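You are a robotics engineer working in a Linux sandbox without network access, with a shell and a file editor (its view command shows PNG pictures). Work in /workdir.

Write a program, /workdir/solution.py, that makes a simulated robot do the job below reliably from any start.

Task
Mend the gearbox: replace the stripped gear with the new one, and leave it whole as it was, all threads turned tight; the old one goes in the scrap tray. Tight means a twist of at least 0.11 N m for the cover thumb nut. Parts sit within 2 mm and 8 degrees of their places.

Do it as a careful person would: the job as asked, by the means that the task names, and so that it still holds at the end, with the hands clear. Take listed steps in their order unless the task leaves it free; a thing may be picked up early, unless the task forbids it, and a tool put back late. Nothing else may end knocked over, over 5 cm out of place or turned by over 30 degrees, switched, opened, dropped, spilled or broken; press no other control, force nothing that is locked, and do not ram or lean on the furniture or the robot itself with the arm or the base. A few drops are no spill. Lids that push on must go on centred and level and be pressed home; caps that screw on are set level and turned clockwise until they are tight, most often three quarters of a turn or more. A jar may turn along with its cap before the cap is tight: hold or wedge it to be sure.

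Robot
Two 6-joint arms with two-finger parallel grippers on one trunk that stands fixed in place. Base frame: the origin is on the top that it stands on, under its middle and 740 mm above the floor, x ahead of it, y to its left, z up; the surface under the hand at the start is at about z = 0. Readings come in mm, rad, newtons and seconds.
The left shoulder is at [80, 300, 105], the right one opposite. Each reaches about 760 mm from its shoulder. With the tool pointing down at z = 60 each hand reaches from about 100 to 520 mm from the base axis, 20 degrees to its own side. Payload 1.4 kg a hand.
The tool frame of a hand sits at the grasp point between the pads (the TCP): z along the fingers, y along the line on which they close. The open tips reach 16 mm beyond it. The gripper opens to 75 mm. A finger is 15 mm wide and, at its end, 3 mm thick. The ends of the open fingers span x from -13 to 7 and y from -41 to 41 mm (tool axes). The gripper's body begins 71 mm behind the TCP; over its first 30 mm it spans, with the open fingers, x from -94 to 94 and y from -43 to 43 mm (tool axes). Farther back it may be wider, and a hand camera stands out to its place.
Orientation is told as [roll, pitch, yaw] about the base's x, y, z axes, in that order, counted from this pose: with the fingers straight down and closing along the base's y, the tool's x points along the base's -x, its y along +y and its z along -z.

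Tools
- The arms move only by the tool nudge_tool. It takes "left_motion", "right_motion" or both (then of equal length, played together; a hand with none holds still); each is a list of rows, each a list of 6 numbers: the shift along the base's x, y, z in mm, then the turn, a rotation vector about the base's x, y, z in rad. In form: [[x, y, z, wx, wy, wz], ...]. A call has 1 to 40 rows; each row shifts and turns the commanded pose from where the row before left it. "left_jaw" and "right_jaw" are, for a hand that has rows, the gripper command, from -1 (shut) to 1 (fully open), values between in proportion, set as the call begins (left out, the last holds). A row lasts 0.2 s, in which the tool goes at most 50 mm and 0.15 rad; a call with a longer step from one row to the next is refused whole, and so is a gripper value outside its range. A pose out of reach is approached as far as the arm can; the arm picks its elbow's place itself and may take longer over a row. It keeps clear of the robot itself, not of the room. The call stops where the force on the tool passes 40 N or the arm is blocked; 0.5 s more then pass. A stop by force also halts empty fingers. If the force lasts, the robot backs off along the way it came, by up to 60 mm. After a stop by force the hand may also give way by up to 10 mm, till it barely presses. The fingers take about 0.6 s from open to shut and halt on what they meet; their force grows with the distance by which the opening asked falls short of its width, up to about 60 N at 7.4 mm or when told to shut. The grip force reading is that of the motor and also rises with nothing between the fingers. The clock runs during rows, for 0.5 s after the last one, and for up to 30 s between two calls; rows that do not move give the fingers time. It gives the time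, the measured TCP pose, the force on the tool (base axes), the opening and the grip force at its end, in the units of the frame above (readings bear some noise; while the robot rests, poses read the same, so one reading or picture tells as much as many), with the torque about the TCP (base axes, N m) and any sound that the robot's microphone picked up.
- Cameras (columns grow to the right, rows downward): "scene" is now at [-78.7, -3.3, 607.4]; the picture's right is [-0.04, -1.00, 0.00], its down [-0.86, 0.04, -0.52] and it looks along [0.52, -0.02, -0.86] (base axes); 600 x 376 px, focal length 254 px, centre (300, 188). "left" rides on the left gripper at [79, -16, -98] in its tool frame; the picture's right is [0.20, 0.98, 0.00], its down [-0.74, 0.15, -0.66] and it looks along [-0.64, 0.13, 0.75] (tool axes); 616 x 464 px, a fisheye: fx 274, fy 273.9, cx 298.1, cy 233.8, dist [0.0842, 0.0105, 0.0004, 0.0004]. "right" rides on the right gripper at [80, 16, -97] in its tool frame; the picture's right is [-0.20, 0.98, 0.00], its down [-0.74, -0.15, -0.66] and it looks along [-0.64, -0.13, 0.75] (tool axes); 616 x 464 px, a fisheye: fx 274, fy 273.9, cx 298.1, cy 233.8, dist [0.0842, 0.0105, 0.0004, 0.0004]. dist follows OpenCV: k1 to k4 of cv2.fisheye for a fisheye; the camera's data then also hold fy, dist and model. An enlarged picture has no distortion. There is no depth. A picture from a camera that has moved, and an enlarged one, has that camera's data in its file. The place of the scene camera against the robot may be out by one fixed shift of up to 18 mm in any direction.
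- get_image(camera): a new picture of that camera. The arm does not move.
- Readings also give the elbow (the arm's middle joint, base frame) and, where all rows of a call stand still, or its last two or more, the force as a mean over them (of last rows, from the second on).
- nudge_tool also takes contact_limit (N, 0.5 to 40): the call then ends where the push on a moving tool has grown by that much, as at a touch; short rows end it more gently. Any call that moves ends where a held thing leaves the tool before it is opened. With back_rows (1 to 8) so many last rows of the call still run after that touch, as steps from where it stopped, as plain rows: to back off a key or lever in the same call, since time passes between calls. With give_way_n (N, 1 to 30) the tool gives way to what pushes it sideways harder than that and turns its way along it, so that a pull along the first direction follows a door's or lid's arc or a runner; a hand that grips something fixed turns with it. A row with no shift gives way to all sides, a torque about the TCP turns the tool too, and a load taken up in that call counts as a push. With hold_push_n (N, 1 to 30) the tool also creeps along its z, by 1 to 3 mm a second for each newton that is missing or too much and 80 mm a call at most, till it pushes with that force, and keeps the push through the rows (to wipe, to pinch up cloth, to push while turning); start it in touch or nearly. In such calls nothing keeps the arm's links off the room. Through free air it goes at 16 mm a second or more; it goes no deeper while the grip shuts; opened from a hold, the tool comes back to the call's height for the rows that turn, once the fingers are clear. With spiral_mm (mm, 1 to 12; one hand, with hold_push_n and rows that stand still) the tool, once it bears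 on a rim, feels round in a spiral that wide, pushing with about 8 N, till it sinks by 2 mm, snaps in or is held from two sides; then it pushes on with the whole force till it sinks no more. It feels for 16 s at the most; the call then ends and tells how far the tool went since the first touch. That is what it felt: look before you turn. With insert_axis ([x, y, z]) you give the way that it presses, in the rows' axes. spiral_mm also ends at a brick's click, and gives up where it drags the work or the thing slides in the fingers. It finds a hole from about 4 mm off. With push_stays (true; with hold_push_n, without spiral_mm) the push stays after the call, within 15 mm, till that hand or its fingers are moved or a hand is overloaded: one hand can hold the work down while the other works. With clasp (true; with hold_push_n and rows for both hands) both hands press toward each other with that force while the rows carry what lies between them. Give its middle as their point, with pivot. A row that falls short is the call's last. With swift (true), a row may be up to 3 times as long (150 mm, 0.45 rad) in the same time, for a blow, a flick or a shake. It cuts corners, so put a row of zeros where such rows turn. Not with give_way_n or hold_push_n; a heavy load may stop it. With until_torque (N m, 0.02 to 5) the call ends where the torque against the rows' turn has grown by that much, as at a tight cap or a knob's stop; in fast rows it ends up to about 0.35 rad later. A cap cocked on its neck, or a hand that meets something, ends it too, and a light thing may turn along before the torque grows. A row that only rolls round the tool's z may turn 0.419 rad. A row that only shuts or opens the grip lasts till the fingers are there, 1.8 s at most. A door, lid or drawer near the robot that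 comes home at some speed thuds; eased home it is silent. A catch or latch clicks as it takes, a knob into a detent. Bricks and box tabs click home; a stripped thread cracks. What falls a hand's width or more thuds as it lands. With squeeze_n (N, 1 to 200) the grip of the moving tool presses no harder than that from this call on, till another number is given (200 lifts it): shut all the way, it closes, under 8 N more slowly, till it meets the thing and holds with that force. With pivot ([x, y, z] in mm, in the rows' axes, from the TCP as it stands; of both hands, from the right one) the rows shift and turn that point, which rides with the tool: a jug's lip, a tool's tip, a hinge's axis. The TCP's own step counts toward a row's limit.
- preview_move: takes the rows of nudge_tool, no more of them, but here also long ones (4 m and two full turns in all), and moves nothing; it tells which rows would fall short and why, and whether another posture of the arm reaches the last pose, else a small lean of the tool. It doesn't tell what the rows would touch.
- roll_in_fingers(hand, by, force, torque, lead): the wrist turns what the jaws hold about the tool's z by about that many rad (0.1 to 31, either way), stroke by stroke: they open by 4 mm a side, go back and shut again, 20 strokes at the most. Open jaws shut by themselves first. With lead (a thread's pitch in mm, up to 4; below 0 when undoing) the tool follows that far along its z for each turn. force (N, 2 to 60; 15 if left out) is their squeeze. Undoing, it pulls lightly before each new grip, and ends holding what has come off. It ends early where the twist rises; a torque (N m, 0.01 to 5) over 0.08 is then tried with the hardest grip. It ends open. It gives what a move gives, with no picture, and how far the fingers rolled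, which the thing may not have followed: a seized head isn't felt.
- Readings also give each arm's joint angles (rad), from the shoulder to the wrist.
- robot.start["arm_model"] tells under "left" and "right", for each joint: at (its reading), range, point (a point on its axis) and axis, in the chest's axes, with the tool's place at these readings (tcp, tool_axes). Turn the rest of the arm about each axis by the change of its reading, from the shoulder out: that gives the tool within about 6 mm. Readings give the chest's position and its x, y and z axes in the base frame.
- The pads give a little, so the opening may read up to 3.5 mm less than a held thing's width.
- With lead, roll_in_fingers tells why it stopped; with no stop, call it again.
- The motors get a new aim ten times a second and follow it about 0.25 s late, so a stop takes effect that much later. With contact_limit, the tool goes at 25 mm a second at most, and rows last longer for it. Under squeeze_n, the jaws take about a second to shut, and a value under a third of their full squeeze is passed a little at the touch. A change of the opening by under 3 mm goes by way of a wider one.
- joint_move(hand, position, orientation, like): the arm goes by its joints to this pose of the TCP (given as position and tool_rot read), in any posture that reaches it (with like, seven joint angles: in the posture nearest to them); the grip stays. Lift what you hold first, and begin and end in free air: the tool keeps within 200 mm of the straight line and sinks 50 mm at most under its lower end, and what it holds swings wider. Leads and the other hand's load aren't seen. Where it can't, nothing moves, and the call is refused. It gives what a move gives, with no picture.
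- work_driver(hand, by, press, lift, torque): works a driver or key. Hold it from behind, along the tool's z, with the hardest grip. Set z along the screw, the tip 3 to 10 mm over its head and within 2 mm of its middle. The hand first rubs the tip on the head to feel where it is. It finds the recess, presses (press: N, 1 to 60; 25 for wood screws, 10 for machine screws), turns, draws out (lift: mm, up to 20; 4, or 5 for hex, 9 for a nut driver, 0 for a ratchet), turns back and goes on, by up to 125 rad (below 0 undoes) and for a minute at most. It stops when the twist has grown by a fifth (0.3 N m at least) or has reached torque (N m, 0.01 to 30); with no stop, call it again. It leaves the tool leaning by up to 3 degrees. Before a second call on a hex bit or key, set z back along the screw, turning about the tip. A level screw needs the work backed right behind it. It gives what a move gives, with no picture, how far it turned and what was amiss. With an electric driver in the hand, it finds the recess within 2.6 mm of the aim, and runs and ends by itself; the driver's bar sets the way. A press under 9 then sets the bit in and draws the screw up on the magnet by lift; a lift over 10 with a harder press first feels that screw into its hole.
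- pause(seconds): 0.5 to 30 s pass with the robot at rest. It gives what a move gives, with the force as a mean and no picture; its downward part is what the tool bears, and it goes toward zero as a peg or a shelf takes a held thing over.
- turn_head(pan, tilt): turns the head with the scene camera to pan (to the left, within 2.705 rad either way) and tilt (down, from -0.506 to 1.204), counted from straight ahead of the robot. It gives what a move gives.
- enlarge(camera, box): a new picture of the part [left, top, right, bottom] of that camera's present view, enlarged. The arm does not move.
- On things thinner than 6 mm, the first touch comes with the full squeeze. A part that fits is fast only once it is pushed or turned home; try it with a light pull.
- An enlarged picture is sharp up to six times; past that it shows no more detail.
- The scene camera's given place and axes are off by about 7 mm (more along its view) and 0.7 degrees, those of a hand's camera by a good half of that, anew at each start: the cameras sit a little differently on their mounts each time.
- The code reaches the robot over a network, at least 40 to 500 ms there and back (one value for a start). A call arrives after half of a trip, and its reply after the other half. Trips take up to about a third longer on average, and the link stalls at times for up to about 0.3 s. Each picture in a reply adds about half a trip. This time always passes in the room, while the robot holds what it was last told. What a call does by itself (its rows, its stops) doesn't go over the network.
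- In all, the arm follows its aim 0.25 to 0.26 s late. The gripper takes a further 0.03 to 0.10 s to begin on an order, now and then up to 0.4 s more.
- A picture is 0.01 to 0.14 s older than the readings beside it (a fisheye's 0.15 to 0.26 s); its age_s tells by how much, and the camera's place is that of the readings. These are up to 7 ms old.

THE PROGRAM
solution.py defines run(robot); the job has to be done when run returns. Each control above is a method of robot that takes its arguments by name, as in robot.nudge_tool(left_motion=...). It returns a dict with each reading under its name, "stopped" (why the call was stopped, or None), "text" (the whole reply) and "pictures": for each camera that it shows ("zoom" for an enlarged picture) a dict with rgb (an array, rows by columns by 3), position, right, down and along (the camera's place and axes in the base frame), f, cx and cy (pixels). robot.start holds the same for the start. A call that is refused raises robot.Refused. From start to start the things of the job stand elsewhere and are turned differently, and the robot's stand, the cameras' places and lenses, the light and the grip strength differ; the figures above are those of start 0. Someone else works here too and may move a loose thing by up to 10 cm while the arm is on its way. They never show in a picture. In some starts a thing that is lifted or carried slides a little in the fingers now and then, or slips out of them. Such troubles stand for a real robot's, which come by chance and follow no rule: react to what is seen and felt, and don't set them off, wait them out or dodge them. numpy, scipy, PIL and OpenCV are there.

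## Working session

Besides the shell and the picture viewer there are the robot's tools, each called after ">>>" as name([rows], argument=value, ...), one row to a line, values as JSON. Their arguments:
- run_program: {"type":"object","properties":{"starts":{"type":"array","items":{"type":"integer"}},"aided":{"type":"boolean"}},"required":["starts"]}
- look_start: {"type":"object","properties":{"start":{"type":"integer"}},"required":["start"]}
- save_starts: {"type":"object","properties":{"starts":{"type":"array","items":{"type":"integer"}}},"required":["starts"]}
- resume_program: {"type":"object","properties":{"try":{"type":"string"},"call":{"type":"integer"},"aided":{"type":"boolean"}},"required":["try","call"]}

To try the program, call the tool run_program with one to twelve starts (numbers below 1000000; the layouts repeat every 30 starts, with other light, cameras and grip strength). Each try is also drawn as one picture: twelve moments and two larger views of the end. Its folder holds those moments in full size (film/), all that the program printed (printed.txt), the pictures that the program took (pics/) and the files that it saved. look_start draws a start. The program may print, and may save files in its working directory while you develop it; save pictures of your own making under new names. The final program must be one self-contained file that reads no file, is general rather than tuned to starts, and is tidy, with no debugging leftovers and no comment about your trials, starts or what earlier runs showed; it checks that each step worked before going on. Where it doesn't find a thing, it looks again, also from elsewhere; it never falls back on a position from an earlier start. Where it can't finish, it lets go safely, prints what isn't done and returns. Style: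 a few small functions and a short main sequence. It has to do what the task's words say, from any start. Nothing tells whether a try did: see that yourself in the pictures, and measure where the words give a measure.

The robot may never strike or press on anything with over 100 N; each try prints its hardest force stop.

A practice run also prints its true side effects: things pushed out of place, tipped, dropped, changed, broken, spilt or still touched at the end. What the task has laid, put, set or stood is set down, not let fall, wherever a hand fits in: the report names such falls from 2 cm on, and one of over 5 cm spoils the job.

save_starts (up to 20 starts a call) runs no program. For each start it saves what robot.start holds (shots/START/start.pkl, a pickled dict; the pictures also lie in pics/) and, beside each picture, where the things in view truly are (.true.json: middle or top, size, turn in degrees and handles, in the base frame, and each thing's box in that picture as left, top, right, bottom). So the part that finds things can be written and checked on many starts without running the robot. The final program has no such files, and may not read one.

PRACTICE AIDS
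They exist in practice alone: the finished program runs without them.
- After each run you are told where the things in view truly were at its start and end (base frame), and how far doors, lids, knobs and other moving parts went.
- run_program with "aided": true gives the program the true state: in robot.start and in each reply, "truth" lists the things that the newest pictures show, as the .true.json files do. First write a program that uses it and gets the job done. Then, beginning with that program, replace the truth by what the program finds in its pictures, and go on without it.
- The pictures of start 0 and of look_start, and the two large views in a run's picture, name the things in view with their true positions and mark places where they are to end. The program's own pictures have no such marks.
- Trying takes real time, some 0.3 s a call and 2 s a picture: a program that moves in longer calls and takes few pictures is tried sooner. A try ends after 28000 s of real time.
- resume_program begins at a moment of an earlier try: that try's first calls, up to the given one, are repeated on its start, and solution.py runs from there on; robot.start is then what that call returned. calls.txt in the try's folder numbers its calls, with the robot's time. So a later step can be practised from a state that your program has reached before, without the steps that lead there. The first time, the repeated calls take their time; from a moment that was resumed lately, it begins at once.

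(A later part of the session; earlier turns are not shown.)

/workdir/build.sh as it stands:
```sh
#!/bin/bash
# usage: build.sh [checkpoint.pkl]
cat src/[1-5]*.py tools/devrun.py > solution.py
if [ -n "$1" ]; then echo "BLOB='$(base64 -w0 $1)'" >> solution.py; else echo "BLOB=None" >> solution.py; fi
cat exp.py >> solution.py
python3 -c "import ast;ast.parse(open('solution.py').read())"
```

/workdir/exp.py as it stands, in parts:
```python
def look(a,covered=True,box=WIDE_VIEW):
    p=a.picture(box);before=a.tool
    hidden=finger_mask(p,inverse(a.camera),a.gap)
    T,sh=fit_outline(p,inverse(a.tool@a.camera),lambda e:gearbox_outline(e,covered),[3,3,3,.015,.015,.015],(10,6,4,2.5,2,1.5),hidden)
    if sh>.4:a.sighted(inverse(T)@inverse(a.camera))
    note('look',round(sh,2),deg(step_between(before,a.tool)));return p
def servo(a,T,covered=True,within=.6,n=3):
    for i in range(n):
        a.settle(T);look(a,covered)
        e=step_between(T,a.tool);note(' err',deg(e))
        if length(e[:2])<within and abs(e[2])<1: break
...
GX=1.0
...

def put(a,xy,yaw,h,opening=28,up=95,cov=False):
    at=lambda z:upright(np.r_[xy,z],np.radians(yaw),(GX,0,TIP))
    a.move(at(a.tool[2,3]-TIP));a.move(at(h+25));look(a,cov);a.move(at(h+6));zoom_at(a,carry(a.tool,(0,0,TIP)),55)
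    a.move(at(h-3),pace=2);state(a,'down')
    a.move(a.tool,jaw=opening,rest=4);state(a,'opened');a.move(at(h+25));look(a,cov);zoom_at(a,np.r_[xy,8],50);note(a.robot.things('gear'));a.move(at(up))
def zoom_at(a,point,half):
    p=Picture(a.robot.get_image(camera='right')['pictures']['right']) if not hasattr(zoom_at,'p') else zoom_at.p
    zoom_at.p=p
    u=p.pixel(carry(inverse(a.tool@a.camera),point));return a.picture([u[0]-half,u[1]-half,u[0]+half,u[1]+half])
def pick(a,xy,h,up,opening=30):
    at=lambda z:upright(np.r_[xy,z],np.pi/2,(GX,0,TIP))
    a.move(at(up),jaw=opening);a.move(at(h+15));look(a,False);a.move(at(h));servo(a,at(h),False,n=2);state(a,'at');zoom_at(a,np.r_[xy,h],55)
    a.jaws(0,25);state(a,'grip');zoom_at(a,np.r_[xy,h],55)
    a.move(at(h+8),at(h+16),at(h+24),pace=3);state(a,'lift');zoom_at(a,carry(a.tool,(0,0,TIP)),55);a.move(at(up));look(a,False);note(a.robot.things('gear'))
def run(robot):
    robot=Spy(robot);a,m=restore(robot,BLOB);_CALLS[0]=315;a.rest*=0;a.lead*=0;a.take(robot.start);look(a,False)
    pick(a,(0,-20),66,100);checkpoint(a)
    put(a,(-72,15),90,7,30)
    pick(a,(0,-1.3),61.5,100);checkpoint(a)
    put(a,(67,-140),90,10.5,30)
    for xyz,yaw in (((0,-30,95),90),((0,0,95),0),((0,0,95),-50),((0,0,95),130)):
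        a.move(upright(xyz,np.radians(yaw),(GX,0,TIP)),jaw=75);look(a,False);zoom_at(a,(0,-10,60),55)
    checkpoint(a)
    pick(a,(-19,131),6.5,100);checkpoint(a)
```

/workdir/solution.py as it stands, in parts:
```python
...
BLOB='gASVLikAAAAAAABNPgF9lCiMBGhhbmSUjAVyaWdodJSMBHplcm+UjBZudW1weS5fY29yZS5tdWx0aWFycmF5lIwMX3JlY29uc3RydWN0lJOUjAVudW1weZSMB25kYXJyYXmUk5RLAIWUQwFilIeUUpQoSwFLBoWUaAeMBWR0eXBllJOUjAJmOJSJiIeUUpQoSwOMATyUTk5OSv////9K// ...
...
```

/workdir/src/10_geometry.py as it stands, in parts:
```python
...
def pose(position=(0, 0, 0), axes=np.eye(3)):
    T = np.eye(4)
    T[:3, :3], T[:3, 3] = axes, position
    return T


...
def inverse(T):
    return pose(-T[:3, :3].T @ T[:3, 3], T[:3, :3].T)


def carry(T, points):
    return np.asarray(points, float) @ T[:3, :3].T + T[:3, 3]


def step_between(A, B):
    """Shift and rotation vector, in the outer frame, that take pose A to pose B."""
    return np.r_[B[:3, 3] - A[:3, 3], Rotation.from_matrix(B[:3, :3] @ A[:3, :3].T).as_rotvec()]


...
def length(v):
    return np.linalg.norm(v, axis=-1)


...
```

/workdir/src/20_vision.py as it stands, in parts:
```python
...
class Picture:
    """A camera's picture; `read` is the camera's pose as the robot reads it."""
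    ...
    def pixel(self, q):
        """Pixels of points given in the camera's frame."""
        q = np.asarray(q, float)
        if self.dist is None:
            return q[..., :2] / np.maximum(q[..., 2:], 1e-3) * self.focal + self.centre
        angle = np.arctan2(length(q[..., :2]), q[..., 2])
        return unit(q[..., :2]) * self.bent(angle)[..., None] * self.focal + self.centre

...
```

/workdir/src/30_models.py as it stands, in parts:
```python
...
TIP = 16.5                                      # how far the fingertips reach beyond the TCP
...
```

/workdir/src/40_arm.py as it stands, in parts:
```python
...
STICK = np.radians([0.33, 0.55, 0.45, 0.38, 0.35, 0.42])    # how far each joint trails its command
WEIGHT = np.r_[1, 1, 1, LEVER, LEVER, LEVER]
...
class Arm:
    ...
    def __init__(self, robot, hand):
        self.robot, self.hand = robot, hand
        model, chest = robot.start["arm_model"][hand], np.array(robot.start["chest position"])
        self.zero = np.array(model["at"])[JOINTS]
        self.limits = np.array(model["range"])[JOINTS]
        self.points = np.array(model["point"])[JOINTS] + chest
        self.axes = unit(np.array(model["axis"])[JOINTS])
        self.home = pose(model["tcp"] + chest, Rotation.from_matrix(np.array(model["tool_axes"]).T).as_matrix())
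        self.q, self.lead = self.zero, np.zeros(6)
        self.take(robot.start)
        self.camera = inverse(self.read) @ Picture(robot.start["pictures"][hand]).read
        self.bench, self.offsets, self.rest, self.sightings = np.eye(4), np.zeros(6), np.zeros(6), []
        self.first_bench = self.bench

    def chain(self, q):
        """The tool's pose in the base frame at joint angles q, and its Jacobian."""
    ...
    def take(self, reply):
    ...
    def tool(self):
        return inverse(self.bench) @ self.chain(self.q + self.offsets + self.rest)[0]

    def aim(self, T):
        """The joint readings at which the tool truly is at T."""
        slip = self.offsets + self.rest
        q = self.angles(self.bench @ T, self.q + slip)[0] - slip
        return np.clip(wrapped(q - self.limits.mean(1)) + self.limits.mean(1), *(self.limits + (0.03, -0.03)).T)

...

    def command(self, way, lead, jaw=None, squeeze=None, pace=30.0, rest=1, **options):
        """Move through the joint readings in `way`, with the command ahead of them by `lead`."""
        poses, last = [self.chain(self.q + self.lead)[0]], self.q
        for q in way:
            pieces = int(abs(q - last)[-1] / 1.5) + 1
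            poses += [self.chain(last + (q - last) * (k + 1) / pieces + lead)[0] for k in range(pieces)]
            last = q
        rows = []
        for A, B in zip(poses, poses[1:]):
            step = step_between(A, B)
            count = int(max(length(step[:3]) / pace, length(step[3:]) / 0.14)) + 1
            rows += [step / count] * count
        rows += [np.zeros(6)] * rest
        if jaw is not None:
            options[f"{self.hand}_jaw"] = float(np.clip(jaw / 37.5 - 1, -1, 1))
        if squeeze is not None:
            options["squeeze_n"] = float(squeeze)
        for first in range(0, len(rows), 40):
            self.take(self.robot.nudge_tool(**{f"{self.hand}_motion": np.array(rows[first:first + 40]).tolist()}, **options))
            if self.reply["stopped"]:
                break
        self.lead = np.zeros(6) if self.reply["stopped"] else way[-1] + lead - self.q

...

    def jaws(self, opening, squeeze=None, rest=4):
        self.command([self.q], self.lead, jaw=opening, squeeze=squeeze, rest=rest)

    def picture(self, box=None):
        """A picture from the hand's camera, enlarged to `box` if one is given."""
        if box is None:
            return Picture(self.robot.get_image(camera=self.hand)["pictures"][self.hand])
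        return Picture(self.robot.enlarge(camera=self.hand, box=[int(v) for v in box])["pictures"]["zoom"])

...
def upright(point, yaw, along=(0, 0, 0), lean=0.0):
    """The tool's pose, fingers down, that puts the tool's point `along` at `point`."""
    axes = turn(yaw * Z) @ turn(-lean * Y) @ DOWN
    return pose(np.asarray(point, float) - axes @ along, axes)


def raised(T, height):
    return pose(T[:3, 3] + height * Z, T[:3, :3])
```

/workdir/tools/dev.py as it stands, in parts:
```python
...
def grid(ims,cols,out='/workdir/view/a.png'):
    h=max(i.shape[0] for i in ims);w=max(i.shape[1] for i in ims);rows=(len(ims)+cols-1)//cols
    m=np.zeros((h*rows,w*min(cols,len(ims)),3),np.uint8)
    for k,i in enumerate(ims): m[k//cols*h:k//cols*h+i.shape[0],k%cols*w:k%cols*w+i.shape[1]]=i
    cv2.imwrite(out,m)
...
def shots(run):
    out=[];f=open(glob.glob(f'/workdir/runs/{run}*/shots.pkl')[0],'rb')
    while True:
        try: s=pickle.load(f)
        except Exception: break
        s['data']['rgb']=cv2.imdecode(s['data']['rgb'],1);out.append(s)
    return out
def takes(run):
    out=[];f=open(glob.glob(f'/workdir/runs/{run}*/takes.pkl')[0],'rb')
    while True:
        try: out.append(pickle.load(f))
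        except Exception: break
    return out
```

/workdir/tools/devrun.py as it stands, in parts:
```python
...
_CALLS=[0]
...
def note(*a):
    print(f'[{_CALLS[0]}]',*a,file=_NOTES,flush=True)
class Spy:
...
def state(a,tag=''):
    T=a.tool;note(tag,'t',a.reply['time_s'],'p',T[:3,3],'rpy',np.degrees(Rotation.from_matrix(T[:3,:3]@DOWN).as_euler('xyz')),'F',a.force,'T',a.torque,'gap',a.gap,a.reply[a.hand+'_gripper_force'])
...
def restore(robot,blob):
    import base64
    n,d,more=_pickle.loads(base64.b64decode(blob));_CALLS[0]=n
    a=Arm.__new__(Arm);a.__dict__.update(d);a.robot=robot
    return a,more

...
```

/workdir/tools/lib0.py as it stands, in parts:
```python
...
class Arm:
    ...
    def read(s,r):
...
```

View /workdir/view/a.png

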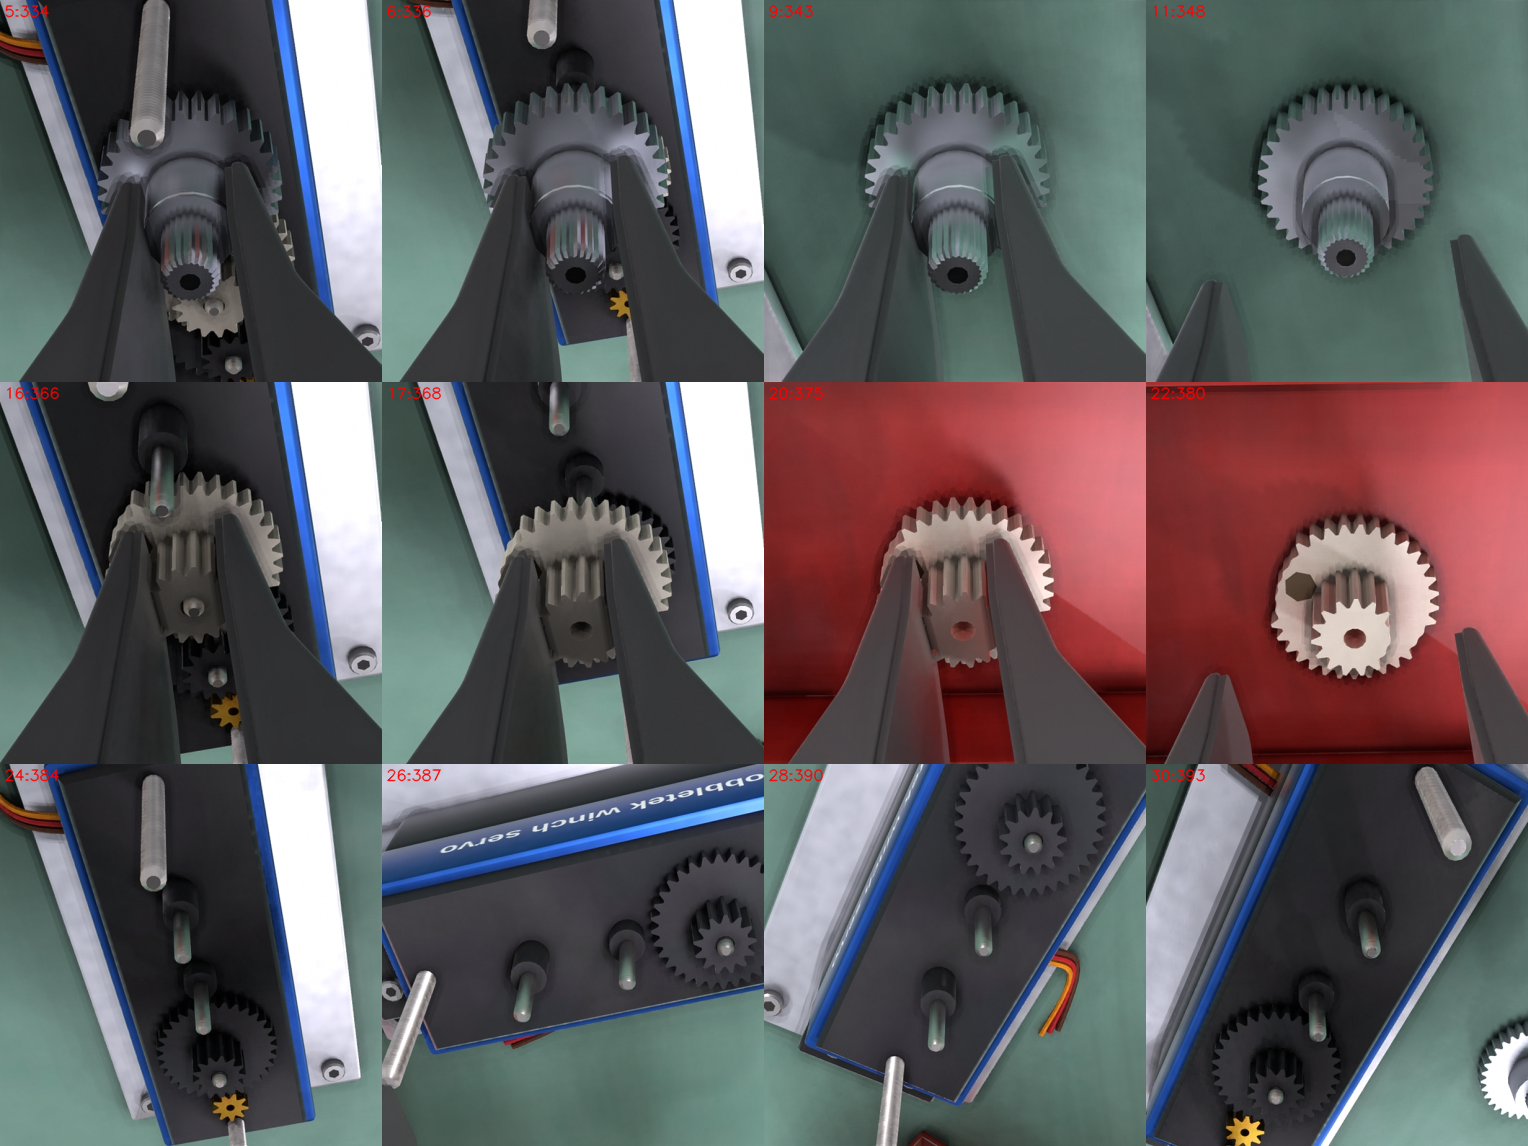

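View /workdir/view/b.png

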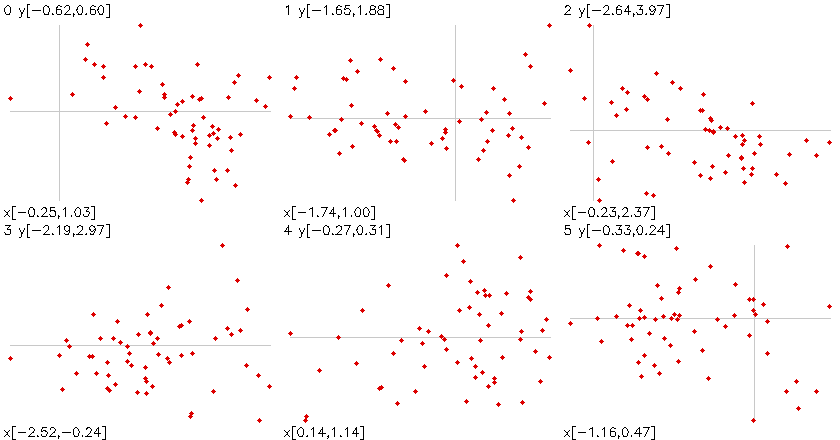

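```bash
cd /workdir; python3 - <<'EOF'
import sys;sys.path.insert(0,'/workdir/tools')
from dev import *
K=takes('015')
for i,k in enumerate(K[:46]):
    dq=np.degrees(k['q']-K[i-1]['q']) if i else 0*k['q']
    print(k['call'],'dq',dq.round(1),'lead',np.degrees(k['lead']).round(2),'tau',(k['J'].T@np.r_[k['F']/1000,k['T']]).round(2))
print(K[0]['J'].round(1))
EOF
```

```text
317 dq [ 0.  0.  0.  0.  0. -0.] lead [ 0.97 -0.82  1.33 -0.74  0.42 -0.6 ] tau [ 0.07 -0.24 -1.6  -1.37  0.09 -0.18]
318 dq [-0.  -0.5  4.5 -4.1  0.  -0.1] lead [ 1.03 -1.32  1.83 -1.67  1.08 -0.48] tau [ 0.24 -0.34 -1.67 -1.28 -0.05 -0.14]
320 dq [ 0.2 -0.4  3.8 -4.  -0.  -0.1] lead [ 1.01 -1.08  1.52 -1.4   0.9  -0.63] tau [ 0.03 -0.57 -1.98 -1.4   0.04 -0.15]
321 dq [ 0.5 -0.1  0.1  0.1  0.2 -0.3] lead [ 0.88 -1.54  1.96 -1.94  1.11 -0.57] tau [ 0.25  0.02 -0.92 -0.83 -0.14 -0.06]
322 dq [ 0.  -0.4  0.4 -0.3 -0.   0.1] lead [ 0.86 -1.27  1.59 -1.6   1.11  0.26] tau [ 0.2  -0.25 -1.46 -1.13  0.02 -0.21]
323 dq [ 0.1 -0.   0.   0.1  0.3 -0.1] lead [ 0.75 -1.26  1.59 -1.65  0.86 -0.29] tau [-0.11 -0.25 -1.66 -1.34  0.15 -0.19]
324 dq [-0.1 -0.2  0.2 -0.2 -0.   0.3] lead [ 0.5  -1.08  1.42 -1.5   0.88  0.08] tau [ 0.19  0.25 -0.25 -0.45 -0.11 -0.11]
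326 dq [-0.2 -0.   0.  -0.1 -0.1 -0.1] lead [ 0.39 -0.52  1.5  -1.47  0.54 -0.53] tau [ 0.13  0.03 -0.2  -0.25 -0.05  0.  ]
327 dq [ 0.   0.   0.  -0.   0.  -0.2] lead [ 0.52 -0.24  1.48 -1.46  0.64 -0.51] tau [ 0.11 -0.52 -1.09 -0.58  0.03  0.01]
328 dq [-0.  -0.   0.1 -0.1  0.  -0. ] lead [ 0.69 -0.1   1.36 -1.34  0.74 -0.19] tau [ 0.08 -0.28 -0.94 -0.65 -0.01 -0.03]
329 dq [ 0.3 -0.1  0.2 -0.   0.1  0.4] lead [ 0.57  0.04  1.18 -1.3   0.74  0.  ] tau [-0.   -0.06  0.35  0.4  -0.04  0.01]
333 dq [-0.1  0.1 -0.2 -0.1  0.1  0. ] lead [ 0.71 -0.1   1.34 -1.23  0.67 -0.04] tau [-0.04 -0.22  0.06  0.19  0.02  0.06]
335 dq [-0.3 -0.1 -5.3  5.7 -0.3 -0.1] lead [ 0.37 -1.03  0.55 -0.58  0.2  -0.37] tau [ 0.31  0.94  1.17  0.32 -0.27  0.13]
337 dq [ 0.1  0.  -2.5  2.6  0.1 -0.1] lead [ 0.57 -1.1   0.79 -0.95  0.48 -0.7 ] tau [-0.15  1.18  1.78  0.71 -0.17  0.2 ]
339 dq [12.4 -6.2  7.2 -1.  -0.3 12.7] lead [ 0.89 -0.85  1.2  -1.33  0.81  0.2 ] tau [-0.16 -0.17 -1.38 -1.07  0.25 -0.24]
340 dq [  0.3   2.   13.4 -15.5  -0.    0.3] lead [ 0.78  0.6   1.2  -1.56  0.84 -0.33] tau [-0.19 -0.21 -0.09  0.09  0.19 -0.1 ]
342 dq [ 0.1  0.2  4.5 -5.7 -0.  -0.3] lead [ 0.87  0.39  1.21 -1.62  0.79 -0.63] tau [-0.51 -0.24 -0.06  0.21  0.31 -0.  ]
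344 dq [ 0.1  0.5  1.  -1.5  0.   0.1] lead [ 0.83  0.58  1.5  -2.09  0.79 -0.67] tau [-0.41 -1.16 -1.46 -0.29  0.31 -0.05]
345 dq [-0.3 -0.1  0.1  0.6 -0.1  0. ] lead [ 0.32  0.07 -0.09 -0.62  0.14 -0.01] tau [-0.04  0.64  1.19  0.51  0.01  0.06]
346 dq [ 0.2 -2.2 -3.6  4.7  0.1 -0.3] lead [ 0.84 -0.31 -0.04 -0.45  0.87 -0.49] tau [-0.18  0.13 -0.48 -0.6   0.08 -0.  ]
349 dq [ -0.2  -2.  -12.   14.2   0.   -0.3] lead [ 0.76 -0.78  0.34 -0.72  0.86 -0.59] tau [-0.15  1.19  1.42  0.22 -0.09  0.07]
350 dq [-10.5   8.9 -12.4   3.4   0.1  -9.9] lead [ 0.23  0.41  0.29 -0.44  0.86 -0.98] tau [-0.08  0.6   1.59  1.06 -0.13  0.24]
351 dq [ 0.2  0.1  4.2 -4.5 -0.1 -0.3] lead [ 0.78 -0.13  2.14 -2.    0.96 -0.58] tau [-0.13 -0.41 -0.38 -0.02  0.08  0.01]
353 dq [ 0.2  2.   1.6 -2.   0.1  0.7] lead [ 0.66  0.25  1.68 -1.73  0.91 -0.04] tau [-0.1  -0.83 -0.52  0.2   0.14 -0.06]
354 dq [ 0.3 -0.1  0.7 -0.4  0.3 -0.3] lead [ 0.74 -0.62  1.52 -1.83  1.06 -0.53] tau [-0.24 -0.12 -0.4  -0.31  0.15 -0.09]
355 dq [-0.   0.   0.  -0.  -0.   0.1] lead [ 0.85 -0.81  1.5  -1.8   1.07 -0.8 ] tau [-0.27 -0.27 -0.55 -0.33  0.13 -0.02]
356 dq [ 0.2 -0.   0.  -0.1  0.3 -0.1] lead [ 0.67 -0.98  1.48 -1.66  0.79 -0.96] tau [-0.22 -0.1  -1.04 -0.87  0.09 -0.07]
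357 dq [-0.5  0.  -0.1  0.1 -0.1 -0.4] lead [ 0.13 -1.2   1.62 -1.76  0.5  -0.69] tau [ 0.36 -0.04 -0.87 -0.82 -0.16  0.01]
359 dq [-0.1 -0.8  0.5 -0.5 -0.1  0.2] lead [ 0.45 -0.79  1.18 -1.33  0.65  0.39] tau [ 0.31 -0.36 -1.83 -1.42 -0.02 -0.24]
360 dq [-0.   0.1  0.  -0.  -0.  -0. ] lead [ 0.68  0.7   1.16 -1.29  0.84  0.47] tau [ 0.32 -0.4  -0.03  0.34 -0.07  0.04]
361 dq [ 0.3  0.6 -0.   0.1  0.1  0.5] lead [ 0.64  0.33  1.18 -1.4   0.9   0.08] tau [-0.32  0.12  0.44  0.32  0.14 -0.01]
362 dq [-0.7 -0.1  0.1 -0.1 -0.  -0.4] lead [ 0.4  -0.67  1.08 -1.28  0.91 -0.38] tau [ 0.6  -0.47 -1.71 -1.2  -0.16 -0.04]
365 dq [-0.   0.  -0.   0.2 -0.   0.1] lead [ 0.42 -0.71  1.12 -1.49  0.93 -0.47] tau [ 0.33  0.1   0.03 -0.03 -0.15  0.01]
367 dq [ 0.1 -0.3 -5.7  5.7 -0.3  0. ] lead [ 0.51 -1.14  0.74 -0.93  0.4  -0.23] tau [ 0.09  0.77  0.41 -0.24 -0.09 -0.  ]
369 dq [ 0.1  0.  -3.6  3.6  0.1 -0.1] lead [ 0.65 -1.17  1.08 -1.27  0.63 -0.61] tau [ 0.1   0.8   0.72  0.05 -0.18  0.11]
371 dq [-24.3  -1.3   1.7   0.3   0.5 -24. ] lead [ 0.37 -0.52  1.11 -1.58  0.82 -0.74] tau [-0.04  0.75  1.34  0.71 -0.21  0.21]
372 dq [  0.4   1.8  12.9 -14.6   0.1   0.1] lead [ 0.76  0.34  1.66 -2.03  0.74 -0.72] tau [-0.41 -0.48 -0.24  0.16  0.21  0.  ]
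374 dq [-0.   0.7  3.3 -4.7 -0.   0. ] lead [ 0.63  0.27  1.59 -1.79  0.83 -0.73] tau [-0.5  -0.02  1.    0.91  0.1   0.21]
376 dq [ 0.1  1.   0.6 -1.2  0.1  0.1] lead [ 0.58 -0.09  2.24 -2.52  0.72 -0.78] tau [ 0.05 -0.61 -0.94 -0.4   0.   -0.07]
377 dq [-0.3  0.  -0.9  1.3 -0.3  0.1] lead [ 0.27 -0.02  0.88 -1.32  0.26 -0.12] tau [ 0.02  0.76  1.58  0.91 -0.11  0.11]
378 dq [ 0.2 -1.3 -3.1  4.1  0.2 -0.2] lead [ 0.57 -1.67  1.1  -1.26  0.79 -0.79] tau [-0.16  0.83  0.75  0.07 -0.08  0.04]
381 dq [ -0.7  -1.9 -11.5  12.9   0.   -0.1] lead [ 0.22 -1.69  1.27 -1.15  0.56 -0.99] tau [ 0.31  0.6   0.09 -0.39 -0.22  0.  ]
382 dq [20.9 -3.4  3.7 -0.7 -1.  20.4] lead [ 0.83 -1.22  1.92 -2.06  0.52  0.27] tau [ 0.09 -0.72 -2.03 -1.29  0.17 -0.29]
385 dq [-5.5  6.6 -8.5  1.5  0.7 84.5] lead [ 0.06  0.56  0.19 -0.35  0.66  0.05] tau [ 0.12 -0.34 -1.17 -0.87 -0.09  0.05]
388 dq [-3.4 -7.8 10.4 -3.1  0.9 46.8] lead [-0.25  0.3   0.05 -0.24  0.21 -0.28] tau [ 0.09 -0.65 -1.85 -1.2  -0.26  0.17]
391 dq [  14.9    0.3   -0.3    1.7   -1.  -164.8] lead [ 0.55 -1.74  2.37 -1.67  0.33 -1.16] tau [-0.02  0.04 -0.46 -0.5  -0.   -0.02]
[[-172.     9.2 -189.8 -192.   100.8  -44. ]
 [ 281.5    6.9 -142.8 -144.4 -133.     0.7]
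 [   0.  -308.4 -220.6   31.7   31.8    1.1]
 [   0.    -0.6   -0.6   -0.6   -0.8   -0. ]
 [   0.     0.8    0.8    0.8   -0.6    0. ]
 [   1.     0.     0.     0.     0.    -1. ]]
```

```bash
cd /workdir; cat > tools/m6.py <<'EOF'
import sys;sys.path.insert(0,'/workdir/tools')
from dev import *
S=shots('015');S2=shots('013')
ims=[]
for s in [S[9],S[11],S[34],S[36],S[6],S2[1]]:
    rgb=cv2.GaussianBlur(s['data']['rgb'].astype(np.float32),(0,0),.8)+6
    L=np.log(rgb);gr=L[...,1]-L[...,0];gb=L[...,1]-L[...,2]
    ims.append([cv2.resize(x,None,fx=.42,fy=.42,interpolation=cv2.INTER_AREA) for x in (s['data']['rgb'][...,::-1].copy(),cv2.applyColorMap(np.clip(gr*256+128,0,255).astype(np.uint8),cv2.COLORMAP_JET),cv2.applyColorMap(np.clip(gb*256+64,0,255).astype(np.uint8),cv2.COLORMAP_JET))])
grid([i[k] for k in range(3) for i in ims],6)
for n in range(0,30,2):
    st=pickle.load(open(f'shots/{n}/start.pkl','rb'));rgb=st['pictures']['right']['rgb'].astype(float)+6
    L=np.log(rgb);gr=L[...,1]-L[...,0];gb=L[...,1]-L[...,2]
    m=(gr>.15)&(rgb[...,1]>50)
    print(n,'table gr',np.percentile(gr[m],[5,50,95]),'gb',np.percentile(gb[m],[5,50,95]),'G',np.percentile(rgb[...,1][m],[5,50,95]),'finger',np.median(gr[330:400,180:420]).round(2),np.median(gb[330:400,180:420]).round(2),np.median(rgb[330:400,180:420,1]))
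EOF
python3 tools/m6.py
```

```text
0 table gr [0.21 0.24 0.27] gb [0.05 0.07 0.09] G [ 71. 119. 139.] finger -0.02 -0.03 61.0
2 table gr [0.27 0.29 0.32] gb [0.07 0.09 0.1 ] G [ 72. 118. 129.] finger 0.02 0.0 57.0
4 table gr [0.19 0.22 0.24] gb [0.09 0.1  0.12] G [ 67. 108. 118.] finger -0.06 0.02 59.0
6 table gr [0.23 0.27 0.29] gb [0.06 0.07 0.08] G [ 92. 153. 174.] finger 0.02 -0.05 71.0
8 table gr [0.15 0.17 0.19] gb [0.14 0.15 0.17] G [ 66.  97. 107.] finger -0.09 0.04 51.0
10 table gr [0.24 0.28 0.3 ] gb [0.08 0.1  0.12] G [ 70. 107. 129.] finger 0.02 -0.02 52.0
12 table gr [0.21 0.24 0.27] gb [0.09 0.11 0.13] G [ 66.  98. 111.] finger -0.03 0.02 48.0
14 table gr [0.23 0.26 0.28] gb [0.08 0.1  0.11] G [ 92. 125. 146.] finger -0.02 0.0 77.0
16 table gr [0.24 0.27 0.29] gb [0.07 0.08 0.1 ] G [ 80. 130. 148.] finger 0.02 -0.03 62.0
18 table gr [0.27 0.34 0.37] gb [0.01 0.04 0.05] G [ 69. 107. 130.] finger 0.09 -0.07 54.0
20 table gr [0.28 0.32 0.34] gb [0.   0.01 0.03] G [ 72. 123. 136.] finger 0.08 -0.09 50.0
22 table gr [0.19 0.22 0.24] gb [0.13 0.14 0.16] G [ 82. 122. 146.] finger -0.06 0.05 97.0
24 table gr [0.25 0.28 0.31] gb [0.   0.02 0.04] G [ 60.  96. 114.] finger 0.02 -0.09 48.0
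26 table gr [0.2  0.24 0.26] gb [0.11 0.12 0.14] G [ 63.  95. 113.] finger -0.04 0.02 49.0
28 table gr [0.26 0.3  0.32] gb [0.04 0.06 0.08] G [ 62.  97. 114.] finger 0.03 -0.05 48.0
```

View /workdir/view/a.png

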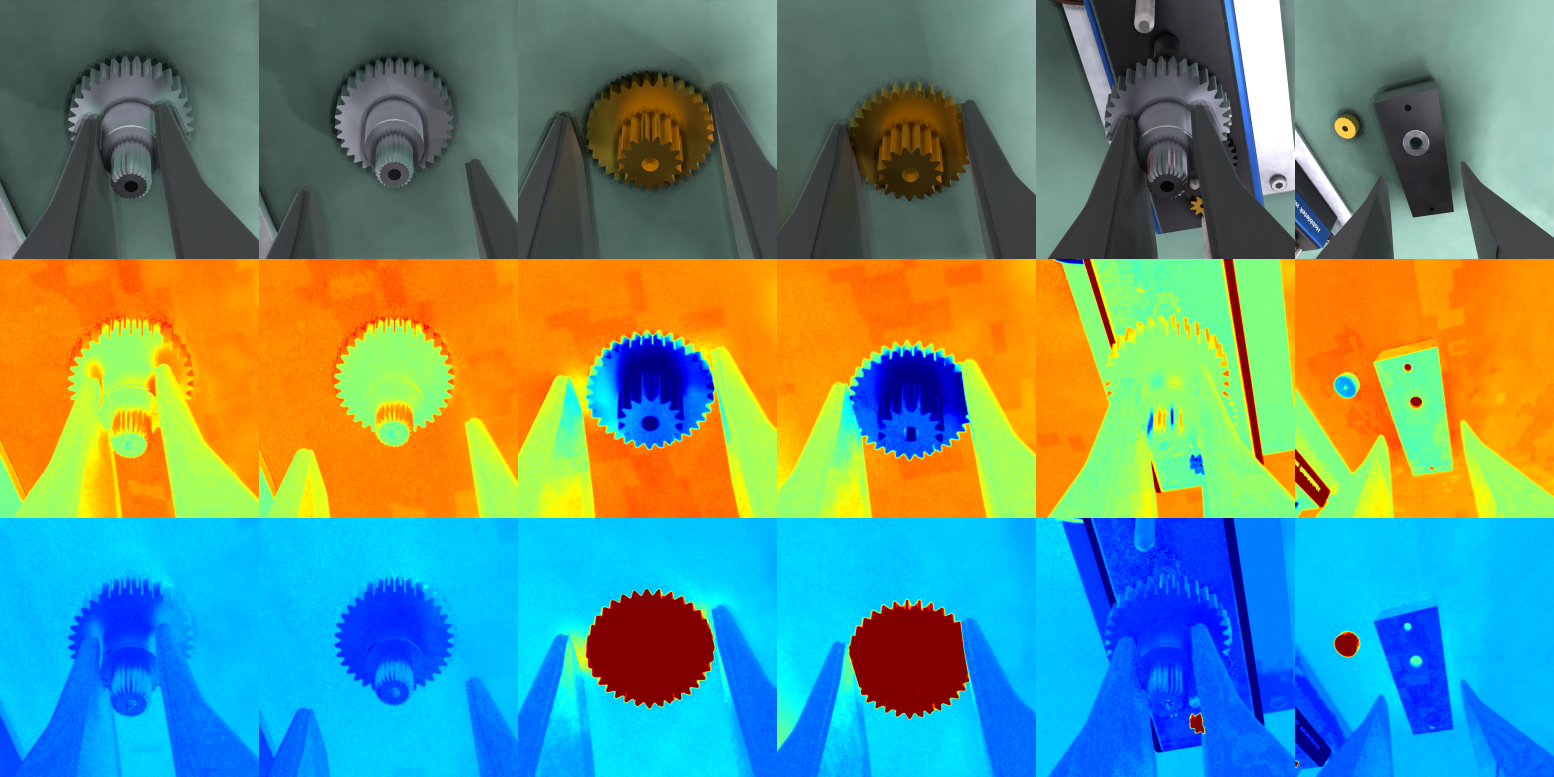

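```bash
cd /workdir; python3 - <<'EOF'
s=open('src/40_arm.py').read()
a=s.index('    def command(');b=s.index('    def jaws(')
s=s[:a]+'''    def command(self, way, leads, jaw=None, squeeze=None, pace=30.0, first=0, rest=1, free=True, **options):
        """Move through the joint readings in `way`, the command ahead of each by its lead."""
        start, poses, last = self.q, [self.chain(self.q + self.lead)[0]], self.q
        for q, lead in zip(way, leads):
            pieces = int(abs(q - last)[-1] / 1.5) + 1
            poses += [self.chain(last + (q - last) * (k + 1) / pieces + lead)[0] for k in range(pieces)]
            last = q
        rows = [np.zeros(6)] * first
        for A, B in zip(poses, poses[1:]):
            step = step_between(A, B)
            count = int(max(length(step[:3]) / pace, length(step[3:]) / (0.3 if options.get("swift") else 0.14))) + 1
            rows += [step / count] * count
        rows += [np.zeros(6)] * rest
        if jaw is not None:
            options[f"{self.hand}_jaw"] = float(np.clip(jaw / 37.5 - 1, -1, 1))
        if squeeze is not None:
            options["squeeze_n"] = float(squeeze)
        for row in range(0, len(rows), 40):
            self.take(self.robot.nudge_tool(**{f"{self.hand}_motion": np.array(rows[row:row + 40]).tolist()}, **options))
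            if self.reply["stopped"] or "hold_push_n" in options or any("out of reach" in key for key in self.reply):
                self.lead, self.doubt = np.zeros(6), np.full(6, 10.0)
                return
        self.lead = way[-1] + leads[-1] - self.q
        if free:
            self.revise_lead(self.q - start, leads[-1])

    def revise_lead(self, moved, wanted):
        """In free air no joint trails its command by more than its friction, and a moving one by just that."""
        sliding = (moved * np.sign(wanted) > 0.003)
        excess = self.lead - np.where(sliding, np.sign(wanted) * STICK, np.clip(self.lead, -STICK, STICK))
        self.doubt = self.doubt + 0.1
        gain = np.where(excess != 0, self.doubt / (self.doubt + 1), 0)
        self.lead, self.doubt = self.lead - gain * excess, self.doubt * (1 - gain)

    def move(self, *targets, **options):
        """Go through the targets along straight lines, allowing for the joints' friction."""
        way = np.array([self.q] + [self.aim(T) for T in targets])
        needed = np.diff(way, axis=0)
        leads = np.clip(needed / 0.001, -1, 1) * STICK
        self.command([self.q, *way[1:]], [leads[0], *leads], **options)

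    def settle(self, target, within=0.5, tries=4):
        """Creep to the target by the readings; each joint that sticks is pressed a little harder."""
        for _ in range(tries):
            if length(step_between(self.tool, target) * WEIGHT * (1, 1, 0.6, 0.6, 0.6, 0.3)) < within:
                return
            needed = self.aim(target) - self.q
            sense = np.sign(needed) * (np.abs(needed) > 0.0005)
            lead = sense * np.clip(sense * self.lead, 0.8 * STICK, 2.2 * STICK)
            self.command([self.q + needed], [np.where(sense == 0, 0.5 * self.lead, lead)])

'''+s[b:]
s=s.replace("self.command([self.q], self.lead, jaw=opening, squeeze=squeeze, rest=rest)","self.command([self.q], [self.lead], jaw=opening, squeeze=squeeze, rest=rest, free=False)")
s=s.replace("self.q, self.lead = self.zero, np.zeros(6)","self.q, self.lead, self.doubt = self.zero, np.zeros(6), np.full(6, 3.0)")
open('src/40_arm.py','w').write(s)
s=open('exp.py').read()
s=s[:s.index('def put(')]+'''
def put(a,xy,yaw,h,opening=28,up=95,cov=False):
    at=lambda z:upright(np.r_[xy,z],np.radians(yaw),(GX,0,TIP))
    a.move(at(a.tool[2,3]-TIP));a.move(at(h+25));a.move(at(h+6))
    a.move(at(h-3),pace=2,free=False);state(a,'down')
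    a.move(a.tool,jaw=opening,rest=4,free=False);a.move(at(h+25));a.move(at(up))
def zoom_at(a,point,half):
    p=Picture(a.robot.get_image(camera='right')['pictures']['right']) if not hasattr(zoom_at,'p') else zoom_at.p
    zoom_at.p=p
    u=p.pixel(carry(inverse(a.tool@a.camera),point));return a.picture([u[0]-half,u[1]-half,u[0]+half,u[1]+half])
def grab(a,seat,h,opening=30):
    at=lambda z:upright(np.r_[seat[:2],z],np.pi/2,(GX,0,TIP))
    a.move(at(92),jaw=opening);look(a,False);a.move(at(h+8));a.move(at(h));servo(a,at(h),False,n=2)
    a.jaws(0,25);look(a,False);state(a,'grip');H=inverse(a.tool)@pose(seat);note('H',H[:3,3]);return H
def trials(a,H,seat,top):
    to=lambda dx,dy,z:pose(np.r_[seat[:2]+[dx,dy],z])@inverse(H)
    rep=lambda tag:note(tag,'part',(a.tool@H)[:3,3]-seat,'tilt',np.degrees((a.tool@H)[:2,2]),'F',a.force,'gap',a.gap,'lead',np.degrees(a.lead))
    def out():
        z=(a.tool@H)[2,3];a.move(to(0,0,(z+top)/2),to(0,0,top+5),pace=3,free=False);rep('  out')
    out()
    for dx,dy,how in [(0,0,'own'),(1,0,'own'),(0,-1.2,'own'),(-1.5,1,'own'),(0,2.5,'own'),(1.2,1,'spiral'),(-2,-1,'spiral')]:
        note('TRIAL',dx,dy,how)
        a.move(to(dx,dy,top+2.5));a.settle(to(dx,dy,top+2.5));look(a,False);a.settle(to(dx,dy,top+2));look(a,False);rep(' above')
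        if how=='own':
            a.move(to(dx,dy,top-3.5),pace=1,free=False);rep(' down')
            for r in (.7,1.4,2.1,3):
                if (a.tool@H)[2,3]<top-2.2: break
                a.move(*[to(dx+r*np.cos(t),dy+r*np.sin(t),top-4.5) for t in np.arange(13)*np.pi/6],free=False);rep(f' circle {r}')
            look(a,False);rep(' seen')
            if (a.tool@H)[2,3]<top-2.2:
                a.move(to(0,0,top-6),to(0,0,seat[2]-3),pace=2,free=False);rep(' seat')
        else:
            a.command([a.q],[a.lead],rest=3,hold_push_n=6,spiral_mm=4);rep(' spiral');note(a.reply['time_s'],a.reply['text'][:60])
        look(a,False);rep(' seen');zoom_at(a,carry(a.tool,(0,0,TIP)),55)
        out()
def run(robot):
    robot=Spy(robot);a,m=restore(robot,BLOB);_CALLS[0]=315;a.rest*=0;a.lead*=0;a.doubt=np.full(6,10.);a.take(robot.start);look(a,False)
    seat=np.array([0,-20,59.]);H=grab(a,seat,66)
    a.move(raised(a.tool,10),raised(a.tool,20),raised(a.tool,34),pace=4,free=False);put(a,(-72,15),90,7,30)
    seat=np.array([0,-1.3,55.]);H=grab(a,seat,61);trials(a,H,seat,71.)
'''
open('exp.py','w').write(s)
EOF
./build.sh runs/013_start0/cp318.pkl
```

```text
(no output)
```

>>> resume_program(try="013_start0", call=315, aided=true)

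```text
start 0: the program ran to its end; ended at 982 s after 155 calls; force stops 0; side effects: winch worn is still touched; picture: runs/016_start0/film.png
truly, at the start (base frame, mm): new gear middle [318.0, 23.0, 7.0], turned -5.0 degrees; steel output gear middle [337.0, -128.0, 73.0], turned -90.0 degrees; gear cover middle [337.0, -108.0, 64.0], turned -90.0 degrees; cover thumb nut middle [337.0, -66.0, 87.0], turned -90.0 degrees; cover thumb nut middle [337.0, -150.0, 87.0], turned -90.0 degrees; scrap tray top [404.0, -248.0, 4.0], turned -12.0 degrees; yellow signal plug middle [415.0, 289.0, 5.0], turned -90.0 degrees; white signal plug middle [415.0, 335.0, 5.0], turned -90.0 degrees; yellow signal plug middle [415.0, 245.0, 5.0], turned -90.0 degrees; scrap tray middle [404.0, -248.0, 11.0], turned -12.0 degrees; white signal plug middle [415.0, 379.0, 5.0], turned -90.0 degrees; yellow signal lead middle [314.0, 267.0, 2.0]; white signal lead middle [314.0, 357.0, 2.0]; red signal plug middle [415.0, 425.0, 5.0], turned -90.0 degrees; servo leaflet middle [610.0, -220.0, 133.0], turned -91.0 degrees; spare gear block middle [397.0, 52.0, 12.0], turned -90.0 degrees
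truly, at the end (base frame, mm): black first gear middle [337.0, -91.0, 57.0], turned -90.0 degrees; new gear middle [318.0, 23.0, 7.0], turned -5.0 degrees; steel output gear middle [264.0, -93.0, 14.0], turned -90.0 degrees; gear cover middle [206.0, -119.0, 17.0], turned -90.0 degrees; cover thumb nut middle [357.0, 107.0, 7.0], turned -145.0 degrees; cover thumb nut middle [258.0, -153.0, 7.0], turned -113.0 degrees; stripped gear middle [336.0, -108.0, 77.0], turned -90.0 degrees; scrap tray top [404.0, -248.0, 4.0], turned -12.0 degrees; yellow signal plug middle [415.0, 289.0, 5.0], turned -90.0 degrees; white signal plug middle [415.0, 335.0, 5.0], turned -90.0 degrees; yellow signal plug middle [415.0, 245.0, 5.0], turned -90.0 degrees; white signal plug middle [415.0, 379.0, 5.0], turned -90.0 degrees; yellow signal lead middle [314.0, 267.0, 2.0]; white signal lead middle [314.0, 357.0, 2.0]; red signal plug middle [415.0, 425.0, 5.0], turned -90.0 degrees; scrap tray middle [404.0, -248.0, 11.0], turned -12.0 degrees
```

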